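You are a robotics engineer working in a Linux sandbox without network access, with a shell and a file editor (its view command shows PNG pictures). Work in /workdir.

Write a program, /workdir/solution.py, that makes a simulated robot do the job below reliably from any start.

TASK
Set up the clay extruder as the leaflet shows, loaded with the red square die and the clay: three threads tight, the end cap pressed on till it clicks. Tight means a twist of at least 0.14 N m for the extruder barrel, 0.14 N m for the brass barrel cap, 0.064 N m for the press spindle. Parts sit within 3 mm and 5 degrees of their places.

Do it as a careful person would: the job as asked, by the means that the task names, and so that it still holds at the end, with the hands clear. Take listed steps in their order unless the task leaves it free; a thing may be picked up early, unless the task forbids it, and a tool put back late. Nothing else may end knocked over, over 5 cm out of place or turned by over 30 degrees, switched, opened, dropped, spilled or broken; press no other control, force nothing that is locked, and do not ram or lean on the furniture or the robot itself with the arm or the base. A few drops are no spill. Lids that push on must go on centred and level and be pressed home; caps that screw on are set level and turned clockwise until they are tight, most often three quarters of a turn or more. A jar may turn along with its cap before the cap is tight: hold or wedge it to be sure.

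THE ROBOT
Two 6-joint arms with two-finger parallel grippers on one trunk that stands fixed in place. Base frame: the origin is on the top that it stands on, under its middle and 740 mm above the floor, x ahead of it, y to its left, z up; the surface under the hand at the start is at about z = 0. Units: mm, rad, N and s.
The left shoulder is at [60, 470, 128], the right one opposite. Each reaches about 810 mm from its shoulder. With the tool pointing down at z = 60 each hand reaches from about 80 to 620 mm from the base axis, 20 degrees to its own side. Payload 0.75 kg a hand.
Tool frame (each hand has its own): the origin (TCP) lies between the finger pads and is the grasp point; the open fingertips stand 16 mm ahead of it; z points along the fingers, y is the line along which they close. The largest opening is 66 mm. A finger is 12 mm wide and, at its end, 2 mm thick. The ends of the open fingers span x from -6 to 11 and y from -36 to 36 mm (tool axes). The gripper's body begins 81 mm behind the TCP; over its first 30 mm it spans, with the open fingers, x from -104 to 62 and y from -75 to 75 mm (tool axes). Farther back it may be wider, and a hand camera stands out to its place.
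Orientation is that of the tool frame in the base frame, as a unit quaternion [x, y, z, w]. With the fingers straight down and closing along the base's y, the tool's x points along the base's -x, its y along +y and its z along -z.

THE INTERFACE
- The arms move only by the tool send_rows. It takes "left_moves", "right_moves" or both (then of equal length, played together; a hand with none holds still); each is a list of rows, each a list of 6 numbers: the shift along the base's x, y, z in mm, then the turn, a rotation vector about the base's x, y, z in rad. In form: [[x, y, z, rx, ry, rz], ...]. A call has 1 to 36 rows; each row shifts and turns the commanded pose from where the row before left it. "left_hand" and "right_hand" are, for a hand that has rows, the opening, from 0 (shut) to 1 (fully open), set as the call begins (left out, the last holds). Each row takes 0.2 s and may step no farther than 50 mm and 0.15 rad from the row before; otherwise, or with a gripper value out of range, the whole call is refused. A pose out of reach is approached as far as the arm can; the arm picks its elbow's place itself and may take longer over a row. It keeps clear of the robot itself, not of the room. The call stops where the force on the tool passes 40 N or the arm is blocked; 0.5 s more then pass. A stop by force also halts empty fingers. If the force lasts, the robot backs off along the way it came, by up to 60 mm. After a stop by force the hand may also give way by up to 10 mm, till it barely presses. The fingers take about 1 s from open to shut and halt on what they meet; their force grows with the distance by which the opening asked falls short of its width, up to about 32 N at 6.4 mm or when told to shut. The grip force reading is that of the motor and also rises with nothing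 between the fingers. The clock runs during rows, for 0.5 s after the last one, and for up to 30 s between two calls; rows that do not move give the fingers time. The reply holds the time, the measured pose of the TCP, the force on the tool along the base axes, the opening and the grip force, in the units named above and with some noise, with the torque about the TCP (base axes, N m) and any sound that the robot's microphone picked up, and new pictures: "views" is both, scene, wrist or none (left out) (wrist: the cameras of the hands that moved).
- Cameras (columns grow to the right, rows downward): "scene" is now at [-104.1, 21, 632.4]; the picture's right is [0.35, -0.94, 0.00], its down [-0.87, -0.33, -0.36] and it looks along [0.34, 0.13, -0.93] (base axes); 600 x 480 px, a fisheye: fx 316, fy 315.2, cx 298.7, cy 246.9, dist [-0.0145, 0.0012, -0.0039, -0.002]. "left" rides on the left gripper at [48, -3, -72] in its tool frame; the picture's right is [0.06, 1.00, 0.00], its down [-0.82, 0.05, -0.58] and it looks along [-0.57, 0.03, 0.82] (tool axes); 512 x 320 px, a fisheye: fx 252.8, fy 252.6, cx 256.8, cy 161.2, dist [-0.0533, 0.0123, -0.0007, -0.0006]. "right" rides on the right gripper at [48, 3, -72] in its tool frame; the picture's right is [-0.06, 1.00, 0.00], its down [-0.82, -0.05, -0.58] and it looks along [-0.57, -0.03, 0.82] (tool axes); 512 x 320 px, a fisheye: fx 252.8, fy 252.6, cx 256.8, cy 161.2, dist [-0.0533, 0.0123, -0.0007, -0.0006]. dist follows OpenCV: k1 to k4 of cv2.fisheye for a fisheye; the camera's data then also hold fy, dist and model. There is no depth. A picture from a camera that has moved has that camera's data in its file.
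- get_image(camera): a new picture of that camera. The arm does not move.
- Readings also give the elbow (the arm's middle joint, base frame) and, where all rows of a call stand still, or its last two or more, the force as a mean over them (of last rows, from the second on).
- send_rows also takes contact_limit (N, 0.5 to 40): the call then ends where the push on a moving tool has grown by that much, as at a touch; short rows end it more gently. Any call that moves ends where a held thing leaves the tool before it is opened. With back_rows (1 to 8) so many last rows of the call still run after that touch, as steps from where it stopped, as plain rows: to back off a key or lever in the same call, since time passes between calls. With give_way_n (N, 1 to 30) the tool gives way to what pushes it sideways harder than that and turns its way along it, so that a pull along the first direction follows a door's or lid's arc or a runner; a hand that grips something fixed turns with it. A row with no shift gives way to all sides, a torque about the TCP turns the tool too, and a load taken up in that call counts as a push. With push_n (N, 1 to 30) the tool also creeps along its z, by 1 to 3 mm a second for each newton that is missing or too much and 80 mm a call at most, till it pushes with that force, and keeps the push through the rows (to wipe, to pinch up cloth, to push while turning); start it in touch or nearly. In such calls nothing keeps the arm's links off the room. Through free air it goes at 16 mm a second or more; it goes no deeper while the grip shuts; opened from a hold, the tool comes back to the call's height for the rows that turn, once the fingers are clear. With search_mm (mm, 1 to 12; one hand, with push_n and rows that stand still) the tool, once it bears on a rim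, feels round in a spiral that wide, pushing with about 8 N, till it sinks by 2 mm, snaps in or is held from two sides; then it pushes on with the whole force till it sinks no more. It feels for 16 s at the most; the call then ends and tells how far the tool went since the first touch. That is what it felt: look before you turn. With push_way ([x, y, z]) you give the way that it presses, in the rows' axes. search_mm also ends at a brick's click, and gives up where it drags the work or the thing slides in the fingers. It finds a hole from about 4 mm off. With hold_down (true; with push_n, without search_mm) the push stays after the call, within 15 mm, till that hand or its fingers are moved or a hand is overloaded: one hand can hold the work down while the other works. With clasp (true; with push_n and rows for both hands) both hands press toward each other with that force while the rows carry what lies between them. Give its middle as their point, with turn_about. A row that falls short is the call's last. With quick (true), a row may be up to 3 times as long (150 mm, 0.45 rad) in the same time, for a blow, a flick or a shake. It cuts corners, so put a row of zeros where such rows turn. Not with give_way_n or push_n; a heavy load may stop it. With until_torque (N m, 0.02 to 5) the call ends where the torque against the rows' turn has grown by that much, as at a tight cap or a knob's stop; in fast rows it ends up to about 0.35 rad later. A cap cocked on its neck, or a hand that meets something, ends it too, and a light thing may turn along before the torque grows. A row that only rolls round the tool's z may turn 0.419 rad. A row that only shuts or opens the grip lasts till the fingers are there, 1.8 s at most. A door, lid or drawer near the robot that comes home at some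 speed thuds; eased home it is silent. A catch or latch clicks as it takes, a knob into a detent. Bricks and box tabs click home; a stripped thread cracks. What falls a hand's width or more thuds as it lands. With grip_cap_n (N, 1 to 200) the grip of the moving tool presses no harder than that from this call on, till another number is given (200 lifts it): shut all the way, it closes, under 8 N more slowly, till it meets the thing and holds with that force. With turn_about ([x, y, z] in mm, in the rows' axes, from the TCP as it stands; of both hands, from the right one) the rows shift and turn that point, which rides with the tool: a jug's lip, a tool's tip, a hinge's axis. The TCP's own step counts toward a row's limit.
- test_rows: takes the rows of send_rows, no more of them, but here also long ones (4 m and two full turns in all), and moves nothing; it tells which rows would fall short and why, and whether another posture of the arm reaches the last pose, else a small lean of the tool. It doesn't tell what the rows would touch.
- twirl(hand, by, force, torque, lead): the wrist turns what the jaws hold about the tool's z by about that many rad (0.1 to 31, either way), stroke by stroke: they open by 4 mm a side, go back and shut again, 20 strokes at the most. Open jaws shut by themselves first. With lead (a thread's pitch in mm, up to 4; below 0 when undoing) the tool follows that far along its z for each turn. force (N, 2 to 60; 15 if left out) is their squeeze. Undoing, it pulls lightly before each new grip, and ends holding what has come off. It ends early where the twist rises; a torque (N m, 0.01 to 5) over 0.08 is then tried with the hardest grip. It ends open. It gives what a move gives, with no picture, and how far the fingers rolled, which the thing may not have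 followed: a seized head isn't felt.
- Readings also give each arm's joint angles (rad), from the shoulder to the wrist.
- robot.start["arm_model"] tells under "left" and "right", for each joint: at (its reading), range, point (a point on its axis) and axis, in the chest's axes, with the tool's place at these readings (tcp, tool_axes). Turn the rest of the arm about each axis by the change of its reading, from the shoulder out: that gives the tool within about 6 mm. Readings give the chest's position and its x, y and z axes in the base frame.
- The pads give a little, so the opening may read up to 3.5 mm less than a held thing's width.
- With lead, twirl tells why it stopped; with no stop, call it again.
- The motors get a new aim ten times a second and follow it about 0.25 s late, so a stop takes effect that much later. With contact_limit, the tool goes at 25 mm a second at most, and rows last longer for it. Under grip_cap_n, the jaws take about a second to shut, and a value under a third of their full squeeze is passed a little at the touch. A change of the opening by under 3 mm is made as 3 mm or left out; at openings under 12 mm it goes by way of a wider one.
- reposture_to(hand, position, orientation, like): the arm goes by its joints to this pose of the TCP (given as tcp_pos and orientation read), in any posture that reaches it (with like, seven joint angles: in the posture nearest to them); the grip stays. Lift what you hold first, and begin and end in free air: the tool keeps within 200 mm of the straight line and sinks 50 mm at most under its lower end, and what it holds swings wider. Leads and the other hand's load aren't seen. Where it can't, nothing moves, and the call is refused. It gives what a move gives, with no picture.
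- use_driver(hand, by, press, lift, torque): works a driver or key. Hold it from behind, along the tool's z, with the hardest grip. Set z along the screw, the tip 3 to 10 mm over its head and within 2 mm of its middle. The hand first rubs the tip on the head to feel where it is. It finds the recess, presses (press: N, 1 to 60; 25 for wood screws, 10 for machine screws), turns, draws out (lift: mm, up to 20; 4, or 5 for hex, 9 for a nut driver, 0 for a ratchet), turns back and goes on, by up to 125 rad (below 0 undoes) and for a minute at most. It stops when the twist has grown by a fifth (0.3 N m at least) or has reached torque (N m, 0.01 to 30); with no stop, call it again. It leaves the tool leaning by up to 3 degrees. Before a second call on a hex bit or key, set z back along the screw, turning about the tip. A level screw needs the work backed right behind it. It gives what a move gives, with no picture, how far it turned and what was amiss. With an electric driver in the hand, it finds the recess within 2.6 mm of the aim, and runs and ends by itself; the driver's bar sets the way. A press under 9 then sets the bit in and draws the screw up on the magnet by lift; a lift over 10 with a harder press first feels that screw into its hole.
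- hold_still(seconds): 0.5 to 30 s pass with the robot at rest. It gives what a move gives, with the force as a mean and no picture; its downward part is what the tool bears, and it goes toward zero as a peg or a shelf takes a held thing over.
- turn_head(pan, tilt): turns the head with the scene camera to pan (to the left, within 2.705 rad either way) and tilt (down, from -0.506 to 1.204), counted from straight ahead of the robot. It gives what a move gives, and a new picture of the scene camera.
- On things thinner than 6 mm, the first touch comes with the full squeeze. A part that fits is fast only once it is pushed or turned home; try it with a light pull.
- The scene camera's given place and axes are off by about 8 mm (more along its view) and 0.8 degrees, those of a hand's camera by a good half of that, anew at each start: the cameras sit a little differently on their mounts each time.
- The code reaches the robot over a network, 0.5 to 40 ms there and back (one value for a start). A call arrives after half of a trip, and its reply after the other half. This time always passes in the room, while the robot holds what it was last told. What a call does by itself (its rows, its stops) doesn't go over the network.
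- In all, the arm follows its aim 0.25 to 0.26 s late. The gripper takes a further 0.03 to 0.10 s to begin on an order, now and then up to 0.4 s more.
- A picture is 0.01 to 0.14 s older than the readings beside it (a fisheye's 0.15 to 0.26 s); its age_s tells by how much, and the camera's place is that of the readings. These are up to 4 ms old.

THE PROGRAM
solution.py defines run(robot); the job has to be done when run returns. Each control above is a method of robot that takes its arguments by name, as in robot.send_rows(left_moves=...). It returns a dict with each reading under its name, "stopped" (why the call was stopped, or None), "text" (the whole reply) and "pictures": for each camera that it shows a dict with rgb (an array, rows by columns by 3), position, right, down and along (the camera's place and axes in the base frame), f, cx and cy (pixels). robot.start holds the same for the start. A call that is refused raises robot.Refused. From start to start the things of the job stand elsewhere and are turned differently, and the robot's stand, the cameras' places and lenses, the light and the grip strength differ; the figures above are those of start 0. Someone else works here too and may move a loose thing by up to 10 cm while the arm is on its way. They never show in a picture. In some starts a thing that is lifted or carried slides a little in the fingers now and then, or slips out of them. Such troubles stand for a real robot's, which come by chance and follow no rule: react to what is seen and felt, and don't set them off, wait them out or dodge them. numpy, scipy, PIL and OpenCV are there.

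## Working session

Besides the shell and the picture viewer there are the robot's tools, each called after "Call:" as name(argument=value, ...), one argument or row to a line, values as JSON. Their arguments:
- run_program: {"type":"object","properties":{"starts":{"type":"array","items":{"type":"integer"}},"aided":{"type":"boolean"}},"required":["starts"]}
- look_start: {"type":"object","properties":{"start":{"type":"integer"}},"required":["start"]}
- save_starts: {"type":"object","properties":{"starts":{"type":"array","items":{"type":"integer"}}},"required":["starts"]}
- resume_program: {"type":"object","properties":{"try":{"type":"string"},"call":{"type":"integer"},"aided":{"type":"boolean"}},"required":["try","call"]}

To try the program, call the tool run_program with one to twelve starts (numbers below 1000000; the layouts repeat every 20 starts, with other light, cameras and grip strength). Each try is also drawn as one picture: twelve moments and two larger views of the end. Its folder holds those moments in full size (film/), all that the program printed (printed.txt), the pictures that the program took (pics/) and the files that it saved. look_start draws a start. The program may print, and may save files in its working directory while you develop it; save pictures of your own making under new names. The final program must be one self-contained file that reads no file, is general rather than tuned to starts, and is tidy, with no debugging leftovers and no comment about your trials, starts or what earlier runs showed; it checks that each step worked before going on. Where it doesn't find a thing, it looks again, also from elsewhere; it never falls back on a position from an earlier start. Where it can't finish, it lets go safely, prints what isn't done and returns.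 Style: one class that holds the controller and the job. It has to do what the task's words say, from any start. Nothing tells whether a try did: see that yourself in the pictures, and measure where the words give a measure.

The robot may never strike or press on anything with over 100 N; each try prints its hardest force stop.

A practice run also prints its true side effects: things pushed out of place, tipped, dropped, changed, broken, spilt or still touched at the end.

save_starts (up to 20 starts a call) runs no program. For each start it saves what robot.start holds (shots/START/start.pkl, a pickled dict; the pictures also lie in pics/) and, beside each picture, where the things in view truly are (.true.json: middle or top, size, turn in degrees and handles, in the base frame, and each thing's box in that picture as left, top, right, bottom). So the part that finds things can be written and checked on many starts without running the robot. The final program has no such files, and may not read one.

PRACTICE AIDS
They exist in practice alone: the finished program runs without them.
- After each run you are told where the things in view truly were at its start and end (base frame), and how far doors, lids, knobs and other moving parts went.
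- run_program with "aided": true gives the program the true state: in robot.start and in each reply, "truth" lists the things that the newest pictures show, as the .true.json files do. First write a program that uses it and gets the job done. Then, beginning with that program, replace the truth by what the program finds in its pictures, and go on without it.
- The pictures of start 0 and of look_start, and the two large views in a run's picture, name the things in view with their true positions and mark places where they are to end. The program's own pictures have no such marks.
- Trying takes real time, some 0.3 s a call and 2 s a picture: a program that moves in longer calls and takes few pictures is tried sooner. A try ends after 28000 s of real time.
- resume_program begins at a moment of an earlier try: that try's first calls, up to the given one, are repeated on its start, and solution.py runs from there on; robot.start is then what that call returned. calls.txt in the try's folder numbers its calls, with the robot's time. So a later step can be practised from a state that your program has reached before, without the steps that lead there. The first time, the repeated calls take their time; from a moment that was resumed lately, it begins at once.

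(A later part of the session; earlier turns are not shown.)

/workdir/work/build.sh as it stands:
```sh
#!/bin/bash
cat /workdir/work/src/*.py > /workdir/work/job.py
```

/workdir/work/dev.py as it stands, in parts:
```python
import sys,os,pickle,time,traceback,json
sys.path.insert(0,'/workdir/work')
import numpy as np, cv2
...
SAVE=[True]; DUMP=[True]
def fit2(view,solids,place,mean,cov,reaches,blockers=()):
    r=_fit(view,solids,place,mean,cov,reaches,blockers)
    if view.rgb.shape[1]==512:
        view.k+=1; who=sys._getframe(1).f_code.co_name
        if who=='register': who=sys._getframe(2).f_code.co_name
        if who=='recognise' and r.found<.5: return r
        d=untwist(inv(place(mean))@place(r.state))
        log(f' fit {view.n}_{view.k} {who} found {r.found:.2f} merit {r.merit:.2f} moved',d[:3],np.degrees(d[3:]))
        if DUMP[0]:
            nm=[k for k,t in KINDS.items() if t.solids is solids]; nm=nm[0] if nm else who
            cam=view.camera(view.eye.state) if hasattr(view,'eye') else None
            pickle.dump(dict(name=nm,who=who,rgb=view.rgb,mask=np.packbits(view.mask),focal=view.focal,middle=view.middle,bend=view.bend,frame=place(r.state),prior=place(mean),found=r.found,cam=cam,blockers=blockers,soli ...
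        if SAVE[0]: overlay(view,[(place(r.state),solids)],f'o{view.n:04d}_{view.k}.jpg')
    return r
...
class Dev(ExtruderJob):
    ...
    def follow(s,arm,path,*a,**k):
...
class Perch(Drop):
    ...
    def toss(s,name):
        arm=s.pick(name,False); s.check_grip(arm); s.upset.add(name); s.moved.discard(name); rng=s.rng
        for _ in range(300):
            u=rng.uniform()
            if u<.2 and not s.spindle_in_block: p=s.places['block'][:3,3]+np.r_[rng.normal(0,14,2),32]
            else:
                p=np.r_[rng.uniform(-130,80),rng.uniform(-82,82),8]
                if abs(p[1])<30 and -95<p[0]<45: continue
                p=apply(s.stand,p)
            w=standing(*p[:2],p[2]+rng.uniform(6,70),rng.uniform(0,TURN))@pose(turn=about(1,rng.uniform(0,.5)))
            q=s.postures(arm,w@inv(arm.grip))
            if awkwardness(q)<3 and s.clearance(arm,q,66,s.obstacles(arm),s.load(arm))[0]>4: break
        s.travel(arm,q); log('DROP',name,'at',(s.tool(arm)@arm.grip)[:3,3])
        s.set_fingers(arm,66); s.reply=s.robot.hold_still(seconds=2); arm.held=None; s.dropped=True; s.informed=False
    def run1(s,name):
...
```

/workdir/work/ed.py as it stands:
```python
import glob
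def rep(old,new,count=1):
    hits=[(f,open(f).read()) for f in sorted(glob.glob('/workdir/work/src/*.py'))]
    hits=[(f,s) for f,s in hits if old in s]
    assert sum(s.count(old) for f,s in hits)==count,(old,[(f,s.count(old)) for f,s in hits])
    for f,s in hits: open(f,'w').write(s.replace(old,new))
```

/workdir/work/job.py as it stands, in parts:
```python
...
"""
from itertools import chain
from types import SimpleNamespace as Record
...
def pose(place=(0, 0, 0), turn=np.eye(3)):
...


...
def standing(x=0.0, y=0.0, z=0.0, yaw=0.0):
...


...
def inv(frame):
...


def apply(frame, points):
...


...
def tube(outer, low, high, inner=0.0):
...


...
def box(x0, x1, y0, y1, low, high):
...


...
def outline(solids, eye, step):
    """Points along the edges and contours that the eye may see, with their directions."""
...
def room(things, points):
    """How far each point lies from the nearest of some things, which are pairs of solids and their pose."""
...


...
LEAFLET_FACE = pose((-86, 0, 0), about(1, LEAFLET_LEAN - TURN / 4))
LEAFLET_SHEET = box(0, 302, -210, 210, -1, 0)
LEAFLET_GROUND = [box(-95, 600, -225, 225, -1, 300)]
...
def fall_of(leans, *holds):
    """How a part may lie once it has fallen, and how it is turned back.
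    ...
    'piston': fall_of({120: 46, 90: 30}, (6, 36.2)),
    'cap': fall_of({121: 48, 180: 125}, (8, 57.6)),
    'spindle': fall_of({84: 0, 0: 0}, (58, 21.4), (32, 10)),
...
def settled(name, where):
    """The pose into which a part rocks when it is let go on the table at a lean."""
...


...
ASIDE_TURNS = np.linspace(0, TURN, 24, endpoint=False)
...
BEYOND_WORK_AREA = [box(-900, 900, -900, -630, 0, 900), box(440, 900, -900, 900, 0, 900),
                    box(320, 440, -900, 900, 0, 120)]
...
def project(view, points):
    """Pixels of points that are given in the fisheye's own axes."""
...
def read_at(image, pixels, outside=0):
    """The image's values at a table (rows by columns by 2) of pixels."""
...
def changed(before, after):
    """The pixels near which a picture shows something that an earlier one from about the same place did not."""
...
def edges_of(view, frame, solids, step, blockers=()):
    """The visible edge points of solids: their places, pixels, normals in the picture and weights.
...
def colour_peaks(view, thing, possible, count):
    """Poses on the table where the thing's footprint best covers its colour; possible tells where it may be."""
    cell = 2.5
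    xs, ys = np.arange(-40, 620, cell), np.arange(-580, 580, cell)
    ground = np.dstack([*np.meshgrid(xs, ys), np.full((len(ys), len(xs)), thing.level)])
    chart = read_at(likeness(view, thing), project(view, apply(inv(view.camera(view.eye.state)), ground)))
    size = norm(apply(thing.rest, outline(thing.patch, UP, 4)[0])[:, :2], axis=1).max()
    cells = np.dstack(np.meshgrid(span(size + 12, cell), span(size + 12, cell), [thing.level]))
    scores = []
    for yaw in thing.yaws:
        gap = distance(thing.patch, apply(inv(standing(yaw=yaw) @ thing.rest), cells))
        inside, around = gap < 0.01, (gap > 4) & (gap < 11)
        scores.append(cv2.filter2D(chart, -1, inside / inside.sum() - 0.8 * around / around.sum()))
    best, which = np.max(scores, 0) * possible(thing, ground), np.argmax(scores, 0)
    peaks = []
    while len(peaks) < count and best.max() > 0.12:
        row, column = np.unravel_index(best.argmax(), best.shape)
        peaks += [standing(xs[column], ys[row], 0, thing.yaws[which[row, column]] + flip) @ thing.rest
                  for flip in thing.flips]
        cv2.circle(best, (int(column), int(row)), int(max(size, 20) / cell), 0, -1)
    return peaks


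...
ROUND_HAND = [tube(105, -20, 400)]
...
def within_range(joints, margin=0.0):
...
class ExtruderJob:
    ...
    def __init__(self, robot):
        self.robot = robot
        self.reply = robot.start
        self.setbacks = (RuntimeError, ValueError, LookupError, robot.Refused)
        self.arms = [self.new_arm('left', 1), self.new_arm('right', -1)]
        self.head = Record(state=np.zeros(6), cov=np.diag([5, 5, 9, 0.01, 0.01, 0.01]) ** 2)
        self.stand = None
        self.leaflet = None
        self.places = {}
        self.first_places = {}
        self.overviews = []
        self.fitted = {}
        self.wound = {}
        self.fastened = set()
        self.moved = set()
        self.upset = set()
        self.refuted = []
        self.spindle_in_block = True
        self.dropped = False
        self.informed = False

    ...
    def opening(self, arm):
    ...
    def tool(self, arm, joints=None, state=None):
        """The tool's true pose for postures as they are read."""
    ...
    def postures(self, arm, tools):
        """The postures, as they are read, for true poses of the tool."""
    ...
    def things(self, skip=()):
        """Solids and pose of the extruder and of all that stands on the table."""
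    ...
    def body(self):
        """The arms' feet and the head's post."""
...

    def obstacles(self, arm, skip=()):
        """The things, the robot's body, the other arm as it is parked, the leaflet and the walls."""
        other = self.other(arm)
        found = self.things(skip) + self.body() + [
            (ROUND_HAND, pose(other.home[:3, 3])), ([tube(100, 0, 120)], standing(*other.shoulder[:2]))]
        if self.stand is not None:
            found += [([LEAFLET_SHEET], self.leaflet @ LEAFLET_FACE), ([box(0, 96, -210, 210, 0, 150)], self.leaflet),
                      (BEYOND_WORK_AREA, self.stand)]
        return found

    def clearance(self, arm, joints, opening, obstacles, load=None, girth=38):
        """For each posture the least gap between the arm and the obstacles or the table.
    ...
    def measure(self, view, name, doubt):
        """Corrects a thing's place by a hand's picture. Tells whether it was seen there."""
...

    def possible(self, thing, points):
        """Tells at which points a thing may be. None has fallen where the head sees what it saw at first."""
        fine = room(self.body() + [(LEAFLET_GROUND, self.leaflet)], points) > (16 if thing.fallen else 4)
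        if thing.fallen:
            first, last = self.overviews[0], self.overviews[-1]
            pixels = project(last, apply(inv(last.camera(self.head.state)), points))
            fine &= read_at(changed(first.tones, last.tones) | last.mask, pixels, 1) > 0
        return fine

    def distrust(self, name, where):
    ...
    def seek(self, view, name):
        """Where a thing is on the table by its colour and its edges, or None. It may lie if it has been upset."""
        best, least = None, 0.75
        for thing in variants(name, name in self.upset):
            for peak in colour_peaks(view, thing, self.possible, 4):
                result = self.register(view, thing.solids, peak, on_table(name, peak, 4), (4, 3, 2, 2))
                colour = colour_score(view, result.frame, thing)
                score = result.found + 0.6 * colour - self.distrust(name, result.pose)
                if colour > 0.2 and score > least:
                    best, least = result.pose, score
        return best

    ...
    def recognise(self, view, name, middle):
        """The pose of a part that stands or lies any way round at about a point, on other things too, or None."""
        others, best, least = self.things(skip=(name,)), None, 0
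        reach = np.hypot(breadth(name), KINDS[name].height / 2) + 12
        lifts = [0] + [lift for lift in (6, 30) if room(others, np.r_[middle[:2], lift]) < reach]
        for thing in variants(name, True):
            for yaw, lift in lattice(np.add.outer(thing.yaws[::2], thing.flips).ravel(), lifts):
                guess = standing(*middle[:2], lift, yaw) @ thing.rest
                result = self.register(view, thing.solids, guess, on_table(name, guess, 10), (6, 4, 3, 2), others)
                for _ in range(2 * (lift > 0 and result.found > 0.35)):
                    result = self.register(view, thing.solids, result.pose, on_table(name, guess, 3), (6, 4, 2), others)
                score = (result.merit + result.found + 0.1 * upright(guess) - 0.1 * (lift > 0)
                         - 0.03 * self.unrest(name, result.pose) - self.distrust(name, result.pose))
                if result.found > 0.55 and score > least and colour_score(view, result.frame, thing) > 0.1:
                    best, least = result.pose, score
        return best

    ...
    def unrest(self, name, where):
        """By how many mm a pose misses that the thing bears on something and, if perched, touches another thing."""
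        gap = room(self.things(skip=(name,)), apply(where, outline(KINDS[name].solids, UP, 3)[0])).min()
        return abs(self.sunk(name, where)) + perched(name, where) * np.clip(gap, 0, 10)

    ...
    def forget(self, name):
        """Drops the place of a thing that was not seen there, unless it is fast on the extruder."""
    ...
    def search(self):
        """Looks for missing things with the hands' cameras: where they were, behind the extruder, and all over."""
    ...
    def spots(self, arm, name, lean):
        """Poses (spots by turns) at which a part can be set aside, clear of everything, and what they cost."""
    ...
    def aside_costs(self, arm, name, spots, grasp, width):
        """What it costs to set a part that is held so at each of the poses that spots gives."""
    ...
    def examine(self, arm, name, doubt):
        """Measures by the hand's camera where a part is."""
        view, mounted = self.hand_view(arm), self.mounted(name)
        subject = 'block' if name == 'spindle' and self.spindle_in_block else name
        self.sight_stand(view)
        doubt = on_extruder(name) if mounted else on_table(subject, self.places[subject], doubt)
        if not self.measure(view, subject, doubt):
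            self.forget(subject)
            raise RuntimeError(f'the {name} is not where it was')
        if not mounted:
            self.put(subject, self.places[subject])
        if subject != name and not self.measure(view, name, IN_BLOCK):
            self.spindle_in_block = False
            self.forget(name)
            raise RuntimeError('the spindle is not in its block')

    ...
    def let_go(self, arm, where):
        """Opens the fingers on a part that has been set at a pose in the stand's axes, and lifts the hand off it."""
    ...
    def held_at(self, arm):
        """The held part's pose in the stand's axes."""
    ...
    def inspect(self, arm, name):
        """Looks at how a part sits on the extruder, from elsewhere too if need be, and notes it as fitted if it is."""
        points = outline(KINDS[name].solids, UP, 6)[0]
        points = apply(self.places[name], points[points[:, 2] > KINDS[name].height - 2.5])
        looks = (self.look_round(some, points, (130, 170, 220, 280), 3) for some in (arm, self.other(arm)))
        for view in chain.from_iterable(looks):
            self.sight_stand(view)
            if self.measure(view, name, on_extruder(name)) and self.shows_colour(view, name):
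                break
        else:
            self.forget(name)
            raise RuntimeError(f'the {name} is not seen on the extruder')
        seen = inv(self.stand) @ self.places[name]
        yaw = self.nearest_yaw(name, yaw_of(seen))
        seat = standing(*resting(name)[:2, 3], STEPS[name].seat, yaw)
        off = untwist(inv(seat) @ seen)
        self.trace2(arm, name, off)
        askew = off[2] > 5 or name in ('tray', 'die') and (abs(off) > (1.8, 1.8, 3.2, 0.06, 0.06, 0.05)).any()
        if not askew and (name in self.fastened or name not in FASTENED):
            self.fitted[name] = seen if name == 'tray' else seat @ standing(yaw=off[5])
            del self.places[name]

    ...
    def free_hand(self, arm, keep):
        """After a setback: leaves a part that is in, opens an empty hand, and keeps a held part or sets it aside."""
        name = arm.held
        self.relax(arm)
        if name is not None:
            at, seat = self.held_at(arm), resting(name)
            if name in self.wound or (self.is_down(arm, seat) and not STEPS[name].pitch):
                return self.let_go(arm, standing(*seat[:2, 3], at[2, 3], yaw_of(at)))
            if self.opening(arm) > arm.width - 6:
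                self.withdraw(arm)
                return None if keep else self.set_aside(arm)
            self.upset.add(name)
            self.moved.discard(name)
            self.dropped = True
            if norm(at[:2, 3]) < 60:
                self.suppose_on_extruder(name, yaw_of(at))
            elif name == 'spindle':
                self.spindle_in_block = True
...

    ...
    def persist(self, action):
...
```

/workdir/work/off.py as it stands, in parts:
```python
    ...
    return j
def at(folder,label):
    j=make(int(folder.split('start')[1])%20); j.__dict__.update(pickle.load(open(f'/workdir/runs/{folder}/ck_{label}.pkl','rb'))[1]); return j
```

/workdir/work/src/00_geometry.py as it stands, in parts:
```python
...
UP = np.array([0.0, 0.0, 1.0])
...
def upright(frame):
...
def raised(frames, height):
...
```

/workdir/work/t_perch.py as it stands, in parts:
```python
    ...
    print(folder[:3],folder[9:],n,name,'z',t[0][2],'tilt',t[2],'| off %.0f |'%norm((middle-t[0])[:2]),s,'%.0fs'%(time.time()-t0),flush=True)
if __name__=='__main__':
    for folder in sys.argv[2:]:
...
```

```bash
cd /workdir/work && cat > show_fit.py <<'E'
import sys,pickle,numpy as np,cv2
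sys.path.insert(0,'/workdir/work')
import job
from job import *
def load(path):
    d=pickle.load(open(path,'rb')); return d
def tile(path,half=70,scale=4,both=True):
    d=load(path); v=Record(focal=d['focal'],middle=d['middle'],bend=d['bend'],mask=np.unpackbits(d['mask'])[:320*512].reshape(320,512))
    pts=np.vstack([outline(d['solids'],inv(d['frame'])[:3,3],1.0)[0]])
    px=project(v,apply(d['frame'],pts)); c=px.mean(0).astype(int)
    x0,y0=np.clip(c-half,0,(512-2*half,320-2*half))
    im=(255*(d['rgb'][:,:,::-1]/255.)**.75).astype(np.uint8)[y0:y0+2*half,x0:x0+2*half]
    im=cv2.resize(im,None,fx=scale,fy=scale,interpolation=cv2.INTER_CUBIC); o=im.copy()
    for u,w in (px-(x0,y0)+.5)*scale:
        if 0<=u<o.shape[1] and 0<=w<o.shape[0]: o[int(w),int(u)]=(255,255,0)
    cv2.putText(o,f"{path[-12:]} {d['name']} {d['found']:.2f}",(5,18),0,.55,(0,255,0),1)
    return np.vstack([im,o]) if both else o
if __name__=='__main__':
    cv2.imwrite('a.png',np.hstack([tile(p,55,4) for p in sys.argv[1:]]))
E
python show_fit.py /workdir/runs/042_start224/f0174_3.pkl /workdir/runs/042_start224/f0179_2.pkl /workdir/runs/042_start224/f0188_10.pkl
```

```text
(no output)
```

View /workdir/work/a.png

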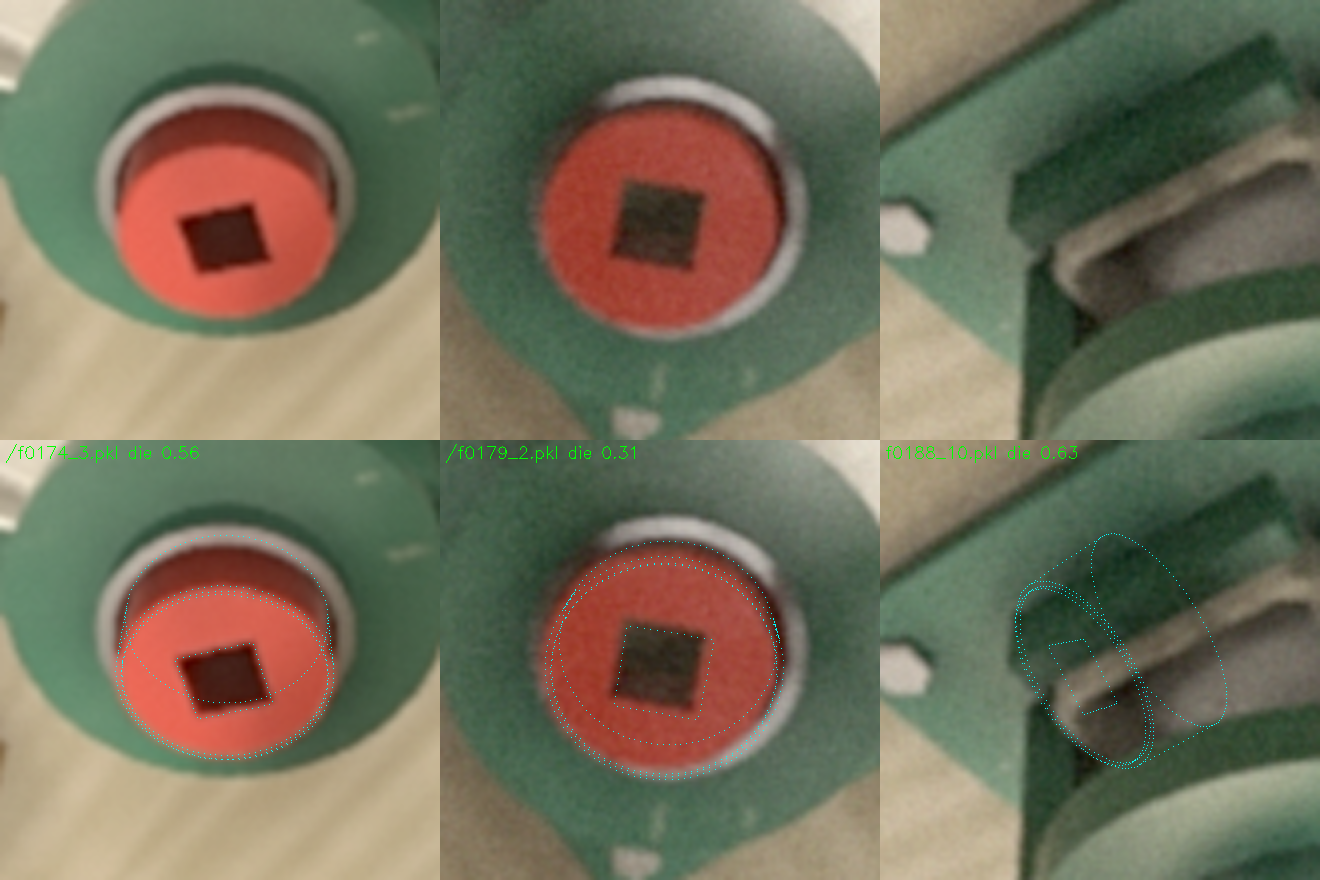

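```bash
cd /workdir/work && cat > insp.py <<'E'
import re,glob,sys,numpy as np
from collections import defaultdict
D=defaultdict(list)
for f in sorted(glob.glob('/workdir/runs/0[3-9]*_start*/log.txt')):
    for l in open(f):
        m=re.search(r'INSPECT (\D+) \[(.*?)\] \[(.*?)\]',l)
        if m: D[m[1]].append([float(x) for x in (m[2]+' '+m[3]).split()])
np.set_printoptions(precision=1,suppress=True,linewidth=200)
for k,v in D.items():
    v=np.array(v); print(k,len(v),'mean',v.mean(0),'sd',v.std(0),'max',abs(v).max(0))
print(np.sort(np.array(D['die'])[:,2]))
E
python insp.py; ./sm 042 226 | head -0; awk -F'[][]' '$2>=125 && $2<=137' /workdir/runs/042_start226/log.txt | grep -vE "^\[[0-9]+\] +go " | cut -c1-150 | head; awk -F'[][]' '$2>=100 && $2<=125' /workdir/runs/042_start231/log.txt | sed -E 's/ +/ /g' | cut -c1-170 | grep -v guess | head -40
```

```text
tray 72 mean [ 0.1 -0.1  0.  -0.  -0.   0. ] sd [0.7 0.8 0.  0.1 0.  0.4] max [3.5 1.6 0.1 0.1 0.1 1.4]
die 92 mean [-0.2  0.1  2.2 -0.2 -0.3 -0.4] sd [0.4 0.4 1.8 0.6 0.5 2.7] max [ 1.1  1.  10.4  1.2  1.5 12.5]
barrel 67 mean [-0.1 -0.1  0.6 -0.  -0.1  0.1] sd [0.1 0.3 1.8 0.3 0.3 1.6] max [0.4 0.6 6.5 0.6 0.7 2.5]
clay 57 mean [ 0.  -0.   0.2  0.   0.  -0. ] sd [0.2 0.2 0.3 0.4 0.4 0.2] max [0.4 0.5 0.9 1.2 0.9 0.6]
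piston 57 mean [ 0.   0.   0.1 -0.   0.   0. ] sd [0.3 0.3 0.3 0.2 0.2 0.2] max [0.6 0.7 0.9 0.6 0.5 0.5]
cap 56 mean [ 0.1  0.   0.1  0.1 -0.1 -0.4] sd [0.2 0.2 0.2 0.2 0.3 1.4] max [0.6 0.5 0.6 0.4 1.  2.4]
spindle 57 mean [-0.   0.   1.1 -0.1 -0.1  0.1] sd [0.2 0.2 3.2 0.3 0.4 1.2] max [ 0.6  0.5 12.   1.2  1.3  2.5]
wheel 48 mean [ 0.2  0.1  0.1  0.  -0.1 -0.7] sd [0.4 0.4 0.2 0.3 0.3 9.7] max [ 0.9  0.8  0.7  0.9  0.7 30. ]
end cap 48 mean [-0.1  0.  -0.1  0.  -0.2 -0. ] sd [0.2 0.2 0.2 0.4 0.3 0.4] max [0.5 0.4 0.5 1.  0.7 0.9]
[-10.4  -1.1  -0.5  -0.1  -0.1   0.2   0.2   0.4   0.4   0.6   0.8   0.9   1.    1.1   1.1   1.1   1.3   1.3   1.4   1.4   1.4   1.5   1.6   1.7   1.7   1.7   1.8   1.8   1.9   1.9   1.9   2.    2.1
   2.2   2.2   2.2   2.3   2.3   2.3   2.3   2.4   2.4   2.4   2.4   2.5   2.5   2.5   2.5   2.5   2.5   2.5   2.5   2.5   2.6   2.6   2.6   2.6   2.6   2.7   2.7   2.8   2.8   2.8   2.8   2.9   2.9
   2.9   3.    3.    3.    3.    3.1   3.1   3.1   3.2   3.3   3.3   3.3   3.3   3.4   3.4   3.5   3.5   3.5   3.6   3.6   3.6   3.7   3.7   4.1   5.7   6.3]
[125] DROP piston at [114.9  24.   37.2]
[134] SURVEY missing []
[134] UPSET piston (array([570.4, 471.1,  16.1]), 0, 0) truth ([58.0, 30.0, 13.0], 16.0, 120, [-17.0, 43.0])
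[134] CHECKPOINT 134
[134] ADVANCE piston t 320.4
[136]  fit 136_1 sight_stand found 0.00 merit 0.00 moved [0. 0. 0.] [-0.  0.  0.]
[136]  fit 136_4 recognise found 0.51 merit 0.28 moved [-15.9 -11.1  27.2] [-1.3 -0.1 -0.8]
[136]  fit 136_13 recognise found 0.50 merit 0.31 moved [-12.6  15.6  19.6] [ 0.6 -0.2  0.3]
[136]  fit 136_19 recognise found 0.59 merit 0.36 moved [-17.   -5.4  28.3] [-1.1 -0.  -0.8]
[136]  fit 136_21 recognise found 0.51 merit 0.28 moved [-15.9 -11.1  27.2] [-1.3 -0.1 -0.8]
[100] go l glide 3 at [179.2 -57.8 31.7] err [-0.4 0.9 -1.6] dq [ 0 -1 -3 -2 -1 0]
[101] GRIP end cap est-true [-4.3 4.9 1. ] lean 33.6 true 36 at [ -67.3 -137.8 13.5]
[101] fit 101_3 sight_stand found 0.00 merit 0.00 moved [-0. 0. 0.] [0. 0. 0.]
[102] go l descend 11 at [179.7 -59.3 24.4] err [ 0.3 -0.7 5.8] dq [ 0 11 0 1 3 -1]
[102] LOWER end cap True 1 [ -66.5 -139.7 6.3] lean 33 F[-0.5 1.5 7.5] T[0.13, 0.04, 0.02] open 18.8 grip 25.0 ([185.0, -66.0, 12.0], 123.0, 35, [-1.0, 25.0])
[103] go l relax 1 at [180. -60.6 24.5] err [ 0.3 -1.3 0.1] dq [ 0 -1 -1 1 -9 0]
[105] go l glide 5 at [179.9 -59.6 60.6] err [-0.1 0.1 -0.1] dq [ 0 1 -2 -2 -2 2]
[105] RESULT end cap True ([184.0, -63.0, 8.0], 120.0, 0, [0.0, 15.0])
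[108] go l glide 16 at [-29. 237.7 101.4] err [-0.2 -1.8 1. ] dq [ 1 -4 8 0 4 3]
[109] fit 109_1 sight_stand found 0.58 merit 0.47 moved [0.5 0.1 0.8] [-0.1 -0.1 0.1]
[109] fit 109_2 measure found 0.60 merit 0.46 moved [-0. 2.5 0.4] [-0. 0.1 4.9]
[109] fit 109_3 measure found 0.61 merit 0.50 moved [-0.1 0.2 0.4] [-0. 0.1 -0.9]
[112] go l glide 2 at [-28.7 239. 48.7] err [ 0.2 -3. 3.3] dq [ 4 -3 17 1 18 1]
[113] fit 113_1 sight_stand found 0.50 merit 0.45 moved [-0.3 -0.6 0.2] [-0. -0. -0.1]
[113] fit 113_2 measure found 0.01 merit 0.02 moved [ 4.4 -4.2 -0.1] [0. 0. 0.2]
[113] SETBACK the die is not where it was < toss pick take take examine
[114] go l relax 1 at [-29.1 239.3 48.2] err [-0.7 0. -0.5] dq [-1 0 -2 -3 -5 4]
[116] go r relax 1 at [ 298.3 -402. 239.6] err [-0.1 -0.2 0.1] dq [-1 -1 1 0 2 -3]
[118] go l glide 17 at [299.7 400.6 240.8] err [-0.3 0.6 0.8] dq [ 2 -3 5 0 9 2]
[124] SURVEY missing ['die', 'triangle die']
[124] UPSET die None truth ([-113.0, 274.0, 9.0], 102.0, 0, [0.0, 18.0])
[124] UPSET end cap (array([180.8, -60.2, 7.8]), 0, 0) truth ([184.0, -63.0, 8.0], 120.0, 0, [0.0, 15.0])
[125] go l glide 14 at [ -0.8 309.3 165.8] err [1.3 1.7 4.3] dq [ 6 11 7 -1 17 6]
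```

```bash
cd /workdir/work && python - <<'E'
import json
T=json.load(open('truth.json'))
print({k:[round(x) for x in v['centre'][:2]] for k,v in T['11'].items()})
import numpy as np
P=np.array([v['centre'][:2] for s in T.values() for k,v in s.items() if k!='leaflet'])
print(P.min(0),P.max(0))
E
grep -E "INSPECT die" /workdir/runs/0[3-9]*_start*/log.txt | awk -F'[][]' '{split($4,a," "); if (a[3]>4||a[3]<-2) print}' | cut -c15-170; awk -F'[][]' '$2>=40 && $2<=85' /workdir/runs/042_start231/log.txt | grep -E "DROP|SURVEY|UPSET|TOOK|SETB" | cut -c1-170; grep -h "" /workdir/runs/042_start231/printed.txt | head; ls /workdir/runs/042_start231/ | grep -v -E "^(f[0-9]|ck_)"; ls /workdir/runs/042_start231/film
```

```text
{'catch tray': [353, 241], 'square die': [-24, 240], 'terracotta clay roll': [246, 207], 'piston': [104, -8], 'hand wheel': [253, -281], 'extruder barrel': [363, 75], 'brass barrel cap': [97, -231], 'press spindle': [302, -98], 'end cap': [278, -12], 'spindle block': [302, -98], 'leaflet': [530, 61], 'round die': [150, 280], 'triangle die': [150, 420]}
[ -26. -472.] [710. 530.]
030_start115/log.txt:[111] INSPECT die [ -0.2  -0.3 -10.4] [ 0.2 -0.4  8.8] truth ([301.0, 31.0, 73.0], 89.0, 25, [55.0, 91.0]) stand [314.6  17.6]
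030_start116/log.txt:[108] INSPECT die [-0.2  0.6  6.3] [-0.8  0.3  1. ] truth ([350.0, -21.0, 73.0], -179.0, 15, [58.0, 88.0]) stand [357.6 -22.3]
030_start116/log.txt:[165] INSPECT die [-0.2  0.3  5.7] [-0.7  0.3 -0.3] truth ([350.0, -21.0, 73.0], -179.0, 15, [58.0, 88.0]) stand [357.6 -22.3]
030_start116/log.txt:[266] INSPECT die [-0.7  0.3  4.1] [-0.8 -1.   3. ] truth ([353.0, -20.0, 73.0], -178.0, 38, [54.0, 93.0]) stand [357.6 -22.3]
[63] TOOK end cap left aside at [272.9  -9.1   0. ] tilt 0.01 F[ 0.3 -0.8 -0.5] T[-0.09, 0.0, 0.02] open 19.0 grip 25.1 ([277.0, -12.0, 8.0], 172.0, 0, [0.0, 15.0])
[66] DROP end cap at [128.1 157.7  62. ]
[79] SURVEY missing ['triangle die']
[79] UPSET end cap (array([108.6, 248.8,  10. ]), 90, 109) truth ([112.0, 246.0, 10.0], -168.0, 90, [-1.0, 22.0])
calls.txt
film
film.png
log.txt
pics
printed.txt
solution.py
00_0s.png
01_440s.png
02_649s.png
03_845s.png
04_1035s.png
05_1156s.png
06_1437s.png
07_1666s.png
08_1785s.png
09_1917s.png
10_2089s.png
11_2297s.png
```

```bash
cd /workdir/work && cat > show2.py <<'E'
import sys
from show_fit import *
def tile2(path,at,half=45,scale=7):
    d=load(path); v=Record(focal=d['focal'],middle=d['middle'],bend=d['bend'],mask=np.unpackbits(d['mask'])[:320*512].reshape(320,512))
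    px=edges_of(v,d['frame'],d['solids'],1.0,d['blockers'])[1]
    c=project(v,apply(d['frame'],np.array(at,float))).astype(int)
    x0,y0=np.clip(c-half,0,(512-2*half,320-2*half))
    im=(255*(d['rgb'][:,:,::-1]/255.)**.75).astype(np.uint8)[y0:y0+2*half,x0:x0+2*half]
    o=cv2.resize(im,None,fx=scale,fy=scale,interpolation=cv2.INTER_CUBIC)
    for u,w in (px-(x0,y0)+.5)*scale:
        cv2.circle(o,(int(u),int(w)),1,(255,0,0),-1)
    cv2.putText(o,f"{path[-12:]} {d['name']} {d['found']:.2f}",(5,18),0,.55,(0,255,0),1)
    return o
if __name__=='__main__':
    cv2.imwrite('a.png',np.hstack([tile2(p,(0,0,66)) for p in sys.argv[1:]]))
E
python show2.py /workdir/runs/042_start224/f0174_1.pkl /workdir/runs/042_start224/f0179_1.pkl; ls /workdir/runs/ | cut -d_ -f1 | sort -u | tr '\n' ' '; for r in 030 031 032 033 034 035 036 037 038 039 041 042; do echo -n "$r:$(ls /workdir/runs/${r}_*/f0*.pkl 2>/dev/null | wc -l) "; done; df -h /workdir | tail -1
```

```text
002 003 004 005 006 009 010 011 012 013 014 015 016 017 018 019 020 021 022 023 024 025 026 027 028 029 030 031 032 033 034 035 036 037 038 039 040 041 042 030:0 031:0 032:0 033:627 034:0 035:1304 036:0 037:0 038:112 039:2711 041:164 042:5879 /dev/vda        252G   17G   65G  21% /
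```

View /workdir/work/a.png

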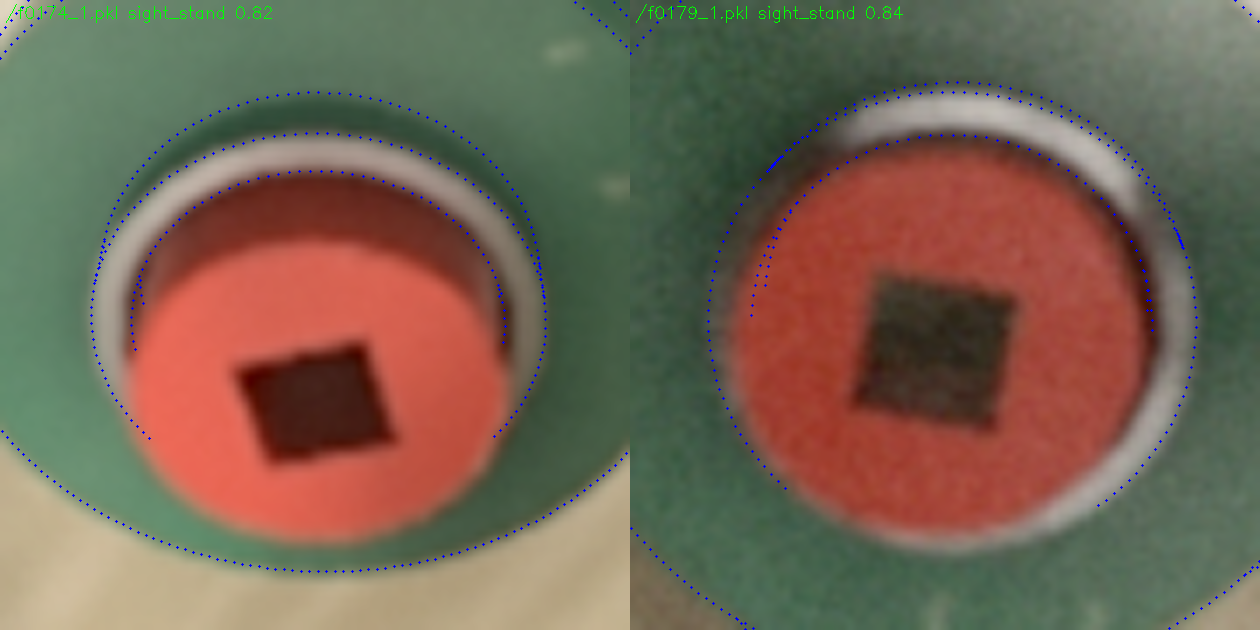

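```bash
cd /workdir/work && cat t_perch.py; awk -F'[][]' '$2>=169 && $2<=200' /workdir/runs/042_start228/log.txt | grep -vE "^\[[0-9]+\] +go " | sed -E 's/ +/ /g' | cut -c1-130 | head -24; ls /workdir/runs/042_start228/f017[0-9]* /workdir/runs/042_start228/f019[0-9]* | xargs -n1 basename | tr '\n' ' '
```

```text
from off import *
import job,glob,re,ast
def view_of(f,j):
    d=pickle.load(open(f,'rb')); h,w=d['rgb'].shape[:2]
    v=make_view(dict(rgb=d['rgb'],f=d['focal'][0],fy=d['focal'][1],cx=d['middle'][0],cy=d['middle'][1],dist=d['bend'],right=[1,0,0],down=[0,1,0],along=[0,0,1],position=[0,0,0]))
    v.mask=np.unpackbits(d['mask'])[:h*w].reshape(h,w).copy(); v.eye=Record(state=np.zeros(6),cov=np.diag([.7,.7,.7,.004,.004,.004])**2); v.camera=lambda s:d['cam']@twist(s); v.rgb=d['rgb']; return v
def cases(folder):
    """identify views of a run: (checkpoint, call, name, truth)"""
    out=[]; ck=name=truth=None; tr={}; seen=set()
    for l in open(f'/workdir/runs/{folder}/log.txt'):
        n=int(l[1:l.index(']')]) if l.startswith('[') else 0
        m=re.search(r'(UPSET|EXAM) ([a-z ]+?) [\[(N].*truth (\(.*\))',l)
        if m: tr[m[2]]=ast.literal_eval(m[3])
        if 'ADVANCE' in l: ck=n; name=re.search(r'ADVANCE (.*) t ',l)[1]; first=True
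        if ' fit ' in l and 'recognise' in l and n not in seen: seen.add(n); out.append([ck,n,name,tr.get(name)])
        if m and m[1]=='EXAM' and out: out[-1][3]=tr[m[2]]
    return out
def test(folder,ck,n,name,t,verbose=False):
    j=at(folder,ck); f=sorted(glob.glob(f'/workdir/runs/{folder}/f{n:04d}_*.pkl'))[-1]; v=view_of(f,j)
    middle=apply(j.places[name],KINDS[name].height/2*UP); t0=time.time(); w=j.recognise(v,name,middle)
    s='None' if w is None else '%s tip %.0f sunk %.1f%s'%(apply(w,KINDS[name].height/2*UP)-t[0],np.degrees(tip_of(w)),j.sunk(name,w),' P'*int(perched(name,w)))
    print(folder[:3],folder[9:],n,name,'z',t[0][2],'tilt',t[2],'| off %.0f |'%norm((middle-t[0])[:2]),s,'%.0fs'%(time.time()-t0),flush=True)
if __name__=='__main__':
    for folder in sys.argv[2:]:
        for c in cases(folder):
            if c[3] and (sys.argv[1]=='all' or c[2] in sys.argv[1].replace('_',' ').split(',')): test(folder,*c)
[169] SURVEY missing []
[169] UPSET cap (array([397.3, 57.8, 23. ]), 121, 88) truth ([405.0, 59.0, 24.0], -178.0, 130, [-17.0, 65.0])
[169] UPSET clay (array([121.1, -55.6, 25. ]), 0, 0) truth ([128.0, -55.0, 25.0], -69.0, 180, [0.0, 50.0])
[169] CHECKPOINT 169
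[169] ADVANCE cap t 378.3
[171] fit 171_1 sight_stand found 0.72 merit 0.51 moved [-0.8 0.9 0.1] [ 0.1 0. -0.1]
[171] fit 171_14 recognise found 0.53 merit 0.36 moved [ 4.9 0.1 -8.4] [-1.7 -0.3 -1. ]
[173] fit 173_1 sight_stand found 0.76 merit 0.54 moved [-0.2 -0.5 0.5] [ 0. -0. 0.]
[173] fit 173_16 recognise found 0.52 merit 0.34 moved [-1.7 3.6 2.8] [-3.9 0.2 -2.3]
[176] fit 176_1 sight_stand found 0.86 merit 0.57 moved [ 0.3 -0.3 -0.3] [-0. -0.1 0. ]
[176] fit 176_11 recognise found 0.50 merit 0.34 moved [ -4.2 -15.6 7.3] [ 6.1 -0.1 3.6]
[176] fit 176_12 recognise found 0.50 merit 0.33 moved [-0.1 16.4 0.3] [-0.9 -0. -0.6]
[176] fit 176_16 recognise found 0.51 merit 0.33 moved [-2. 7.6 3.4] [-2.7 0.1 -1.6]
[178] fit 178_1 sight_stand found 0.79 merit 0.66 moved [-0.6 -0.1 0.1] [ 0. 0.2 -0. ]
[178] fit 178_6 recognise found 0.59 merit 0.39 moved [ -2.4 -11.1 4.2] [ 2.7 -0.2 1.7]
[178] fit 178_8 recognise found 0.56 merit 0.33 moved [-1.1 10.9 1.9] [7.2 0.1 4.3]
[178] fit 178_16 recognise found 0.57 merit 0.40 moved [-1.6 2.7 2.9] [-2.6 0.1 -1.5]
[178] fit 178_18 recognise found 0.52 merit 0.35 moved [-2.4 5.5 4. ] [12. 0.1 7.2]
[178] EXAM cap [406.9 66.3 23.1] 121 107 truth ([405.0, 59.0, 24.0], -178.0, 130, [-17.0, 65.0])
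[183] fit 183_1 sight_stand found 0.74 merit 0.63 moved [-0.2 1.2 -0.1] [ 0.2 0. -0.1]
[183] fit 183_2 measure found 0.34 merit 0.25 moved [ 9.7 16.1 -16.3] [-0.9 0. -0.5]
[183] SETBACK the cap is not where it was < pick take take examine
[190] SURVEY missing []
[190] UPSET cap (array([397.5, 58. , 23. ]), 121, 88) truth ([405.0, 59.0, 24.0], -178.0, 130, [-17.0, 65.0])
f0171_1.pkl f0171_14.pkl f0173_1.pkl f0173_16.pkl f0176_1.pkl f0176_11.pkl f0176_12.pkl f0176_16.pkl f0178_1.pkl f0178_16.pkl f0178_18.pkl f0178_6.pkl f0178_8.pkl f0192_1.pkl f0192_18.pkl f0194_1.pkl f0197_1.pkl f0197_12.pkl f0197_16.pkl f0197_18.pkl 
```

```bash
cd /workdir/work && python - <<'E'
from show_fit import *
R='/workdir/runs/042_start228/'
cv2.imwrite('a.png',np.hstack([tile(R+p+'.pkl',75,2) for p in ('f0171_14','f0173_16','f0178_16','f0197_12')]))
E
```

```text
(no output)
```

View /workdir/work/a.png

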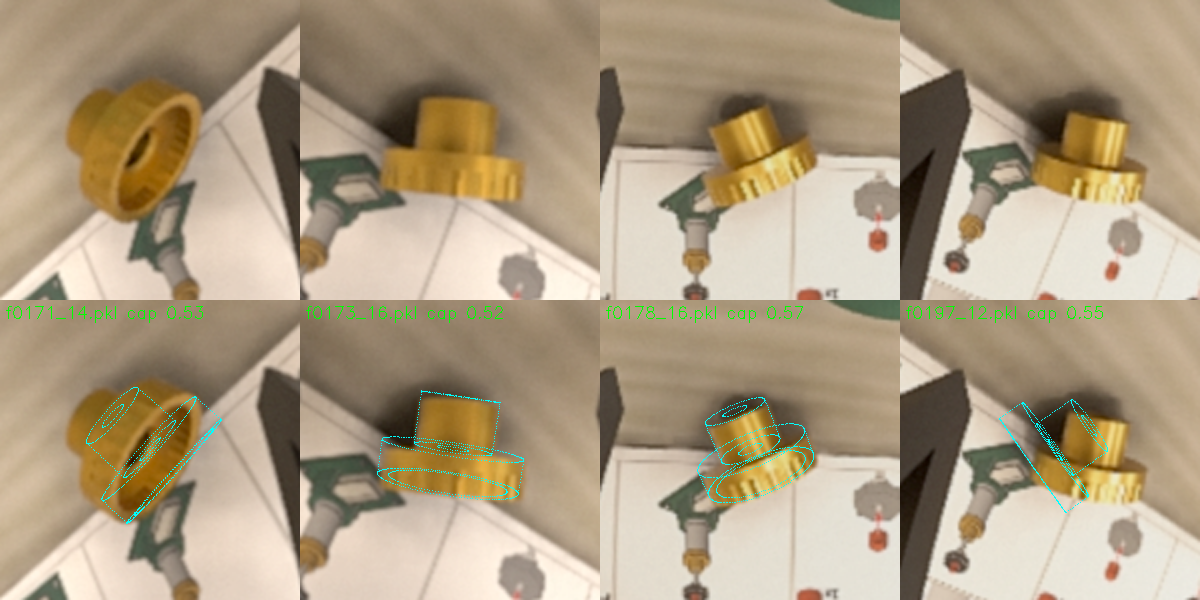

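```bash
cd /workdir/work && cp -r src src_old9 && cat > e16.py <<'E'
from ed import rep
# A
rep("""        if not self.measure(view, subject, doubt):
            self.forget(subject)
            raise""","""        if not self.measure(view, subject, doubt):
            if not mounted:
                self.forget(subject)
            raise""")
# B
rep("(1.8, 1.8, 3.2, 0.06, 0.06, 0.05)","(1.8, 1.8, 4.0, 0.06, 0.06, 0.05)")
# C
rep("np.arange(-40, 620, cell)","np.arange(-150, 620, cell)")
# E
rep("""    def possible(self, thing, points):
        \"\"\"Tells at which points a thing may be. None has fallen where the head sees what it saw at first.\"\"\"
        fine = room(self.body() + [(LEAFLET_GROUND, self.leaflet)], points) > (16 if thing.fallen else 4)
        if thing.fallen:
            first, last = self.overviews[0], self.overviews[-1]
            pixels = project(last, apply(inv(last.camera(self.head.state)), points))
            fine &= read_at(changed(first.tones, last.tones) | last.mask, pixels, 1) > 0
        return fine
""","""    def possible(self, name, thing, points):
        \"\"\"Tells at which points a thing may be. None has fallen where the head sees what it saw at first.\"\"\"
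        fine = room(self.body() + [(LEAFLET_GROUND, self.leaflet)], points) > (16 if thing.fallen else 4)
        if thing.fallen or name in self.dropped:
            first, last = self.overviews[0], self.overviews[-1]
            pixels = project(last, apply(inv(last.camera(self.head.state)), points))
            back_home = norm(points - self.first_places.get(name, standing(z=-100))[:3, 3], axis=-1) < 50
            fine &= back_home | (read_at(changed(first.tones, last.tones) | last.mask, pixels, 1) > 0)
        return fine
""")
rep("colour_peaks(view, thing, self.possible, 4)","colour_peaks(view, thing, partial(self.possible, name, thing), 4)")
rep("np.max(scores, 0) * possible(thing, ground)","np.max(scores, 0) * possible(ground)")
rep("from itertools import chain","from functools import partial\nfrom itertools import chain")
rep("self.dropped = False","self.dropped = set()")
rep("self.dropped = True","self.dropped.add(name)")
# F
rep("""    def obstacles(self, arm, skip=()):
        \"\"\"The things, the robot's body, the other arm as it is parked, the leaflet and the walls.\"\"\"
        other = self.other(arm)
        found = self.things(skip) + self.body() + [
            (ROUND_HAND, pose(other.home[:3, 3])), ([tube(100, 0, 120)], standing(*other.shoulder[:2]))]
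        if self.stand is not None:
            found += [([LEAFLET_SHEET], self.leaflet @ LEAFLET_FACE), ([box(0, 96, -210, 210, 0, 150)], self.leaflet),
                      (BEYOND_WORK_AREA, self.stand)]
        return found
""","""    def supports(self, skip):
        \"\"\"All that a fallen part may lie on or against, but for the table.\"\"\"
        sheet = [] if self.leaflet is None else [([LEAFLET_SHEET], self.leaflet @ LEAFLET_FACE)]
        return self.things(skip) + self.body() + sheet

    def obstacles(self, arm, skip=()):
        \"\"\"The things, the robot's body, the leaflet, the other arm as it is parked and the walls.\"\"\"
        other = self.other(arm)
        found = self.supports(skip) + [
            (ROUND_HAND, pose(other.home[:3, 3])), ([tube(100, 0, 120)], standing(*other.shoulder[:2]))]
        if self.stand is not None:
            found += [([box(0, 96, -210, 210, 0, 150)], self.leaflet), (BEYOND_WORK_AREA, self.stand)]
        return found
""")
rep("""        lifts = [0] + [lift for lift in (6, 30) if room(others, np.r_[middle[:2], lift]) < reach]""",
"""        lifts = [0] + [lift for lift in (6, 30) if room(self.supports((name,)), np.r_[middle[:2], lift]) < reach]""")
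rep("""        gap = room(self.things(skip=(name,)), apply(where""","""        gap = room(self.supports((name,)), apply(where""")
rep("'cap': fall_of({121: 48, 180: 125}, (8, 57.6)),","'cap': fall_of({121: 48, 180: 125}, (8, 57.6), (26, 31.7)),")
E
python e16.py && sed -i 's/s.dropped=True/s.dropped.add(name)/' dev.py && grep -n dropped dev.py | cut -c1-200; ./build.sh; export OMP_NUM_THREADS=1 OPENBLAS_NUM_THREADS=1; sed -i 's/^def at(folder,label):/def at(folder,label):\n    j=at0(folder,label); j.dropped=j.dropped if isinstance(j.dropped,set) else set(j.upset); return j\ndef at0(folder,label):/' off.py; python t_perch.py cap 042_start228; cat t_plan.py
```

```text
120:            raise RuntimeError('dropped on purpose')
123:        dropped=not drop
129:                if dropped and name in s.places and upright(s.places[name]) and not any(a.held for a in s.arms):
132:                if not dropped: s.armed=name; dropped=True
156:            raise RuntimeError('dropped on purpose')
175:        s.set_fingers(arm,66); s.reply=s.robot.hold_still(seconds=2); arm.held=None; s.dropped.add(name); s.informed=False
042 228 171 cap z 24.0 tilt 130 | off 8 | [-4.7 -4.2 -1.1] tip 130 sunk 1.0 P 36s
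042 228 173 cap z 24.0 tilt 130 | off 8 | [-6.3 -5.6 -0.7] tip 127 sunk 0.0 P 31s
042 228 176 cap z 24.0 tilt 130 | off 8 | [-6.4 -5.5  1.3] tip 133 sunk -1.5 P 23s
042 228 178 cap z 24.0 tilt 130 | off 8 | [ 2.2  7.3 -0.9] tip 121 sunk 0.0 27s
042 228 192 cap z 24.0 tilt 130 | off 8 | [-4.5 -4.4 -1. ] tip 130 sunk 0.5 P 29s
042 228 197 cap z 24.0 tilt 130 | off 8 | [-6.5 -4.8  1.2] tip 133 sunk -1.5 P 22s
042 228 211 cap z 24.0 tilt 130 | off 8 | [-4.9 -3.9 -0.2] tip 130 sunk 0.0 P 36s
042 228 225 cap z 24.0 tilt 130 | off 7 | [-5.2 -4.  -0.4] tip 130 sunk 0.0 P 34s
042 228 230 cap z 24.0 tilt 130 | off 7 | [-6.2 -4.3  1. ] tip 133 sunk -1.0 P 28s
042 228 232 cap z 24.0 tilt 130 | off 7 | [-9.  -5.9 -0.9] tip 121 sunk 0.0 25s
042 228 245 cap z 24.0 tilt 130 | off 7 | [-4.5 -4.2 -0.5] tip 130 sunk 0.0 P 34s
042 228 250 cap z 24.0 tilt 130 | off 7 | [-6.5 -5.   1.1] tip 133 sunk -1.0 P 28s
042 228 252 cap z 24.0 tilt 130 | off 7 | [ 2.6  7.5 -0.9] tip 121 sunk 0.0 26s
042 228 266 cap z 24.0 tilt 130 | off 7 | [-4.8 -4.1 -0.5] tip 130 sunk 0.0 P 32s
042 228 271 cap z 24.0 tilt 130 | off 7 | [-7.3 -6.2  1.6] tip 132 sunk -2.0 P 22s
042 228 284 cap z 24.0 tilt 130 | off 7 | [-4.7 -4.4 -0.6] tip 130 sunk 0.5 P 30s
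042 228 286 cap z 24.0 tilt 130 | off 7 | [-5.9 -5.4 -1.1] tip 126 sunk 0.5 P 38s
042 228 289 cap z 24.0 tilt 130 | off 7 | [-6.9 -5.2  1.5] tip 132 sunk -1.5 P 24s
042 228 291 cap z 24.0 tilt 130 | off 7 | [-15.7  -5.2  -1. ] tip 121 sunk 0.0 29s
Still running in the background as job /tmp/bash_jobs.1000/65d48ebceb20 (pid 15236).
```

```bash
kill -- -$(cat /tmp/bash_jobs.1000/65d48ebceb20/pid); cd /workdir/work && cat > e17.py <<'E'
from ed import rep
rep("""        name, spots = arm.held, self.spots(arm, arm.held, arm.lean or 0)
        alike_turns = len(ASIDE_TURNS) if upright(settled(name, spots[0][0, 0])) else 3
        costs = self.aside_costs(arm, name, spots, inv(arm.grip), self.opening(arm)).reshape(-1, alike_turns)
        fine = costs.min(1) < 100
        if not fine.any():
            raise RuntimeError(f'there is no free place for the {name}')
        places = spots[0].reshape(-1, alike_turns, 4, 4)[fine, costs[fine].argmin(1)]
""","""        name, (places, crowding) = arm.held, self.spots(arm, arm.held, arm.lean or 0)
        alike_turns = len(ASIDE_TURNS) if upright(settled(name, places[0, 0])) else 3
        for _ in range(4):
            costs = self.aside_costs(arm, name, (places, crowding), inv(arm.grip), self.opening(arm))
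            costs = costs.reshape(-1, alike_turns)
            fine = costs.min(1) < 100
            if fine.any():
                break
            places = raised(places, 4)
        else:
            raise RuntimeError(f'there is no free place for the {name}')
        places = places.reshape(-1, alike_turns, 4, 4)[fine, costs[fine].argmin(1)]
""")
rep("""    def withdraw(self, arm):""","""    def put_down(self, arm):
        \"\"\"Lowers a part that is still held straight onto what is under it, and lets go.\"\"\"
        if arm.held is not None:
            path = self.postures(arm, pose(np.outer(-np.arange(0, 300, 3), UP)) @ self.tool(arm))
            gaps = self.clearance(arm, path, self.opening(arm), self.obstacles(arm), self.load(arm))
            self.follow(arm, path[np.cumprod(within_range(path) & (gaps > 0)) > 0])
            self.let_go(arm, self.held_at(arm))

    def withdraw(self, arm):""")
rep("""            self.persist(lambda: self.free_hand(arm, keep=False))
""","""            self.persist(lambda: self.free_hand(arm, keep=False))
            self.persist(lambda: self.put_down(arm))
""")
E
python e17.py; ./build.sh; grep -n "def raised" -A3 src/00_geometry.py; cat t_plan.py
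```

```text
60:def raised(frames, height):
61-    return pose(height * UP) @ frames
62-
63-
from off import *
def pk(j,n):
    return ' '.join(f"{a.name[0]}"+"%.1f/%d"%min((o.costs.min(),o.tilt*100) for o in j.grasps(a,n,j.places[n])) for a in j.arms)
for s in range(20):
    j=make(s); j0=make(s); out=[]; t0=time.time()
    for n in STEPS:
        p=j.plan(n,j.arms); w=j.places[n]
        if not p or p.cost>4.5: out.append(f"\n    {n}: {p and round(p.cost,1)} at {w[:2,3].round().astype(int).tolist()} rel {(w-j.stand)[:2,3].astype(int).tolist()} pick now {pk(j,n)} | first {pk(j0,n)}")
        j.places.pop(n); j.fitted[n]=standing(TRAY_SEAT*(n=='tray'),0,STEPS[n].seat)
    print(s,j.stand[:2,3].astype(int).tolist(),j.leaflet is not None and (j.leaflet[:2,3],np.degrees(yaw_of(j.leaflet)).round()),''.join(out))
```

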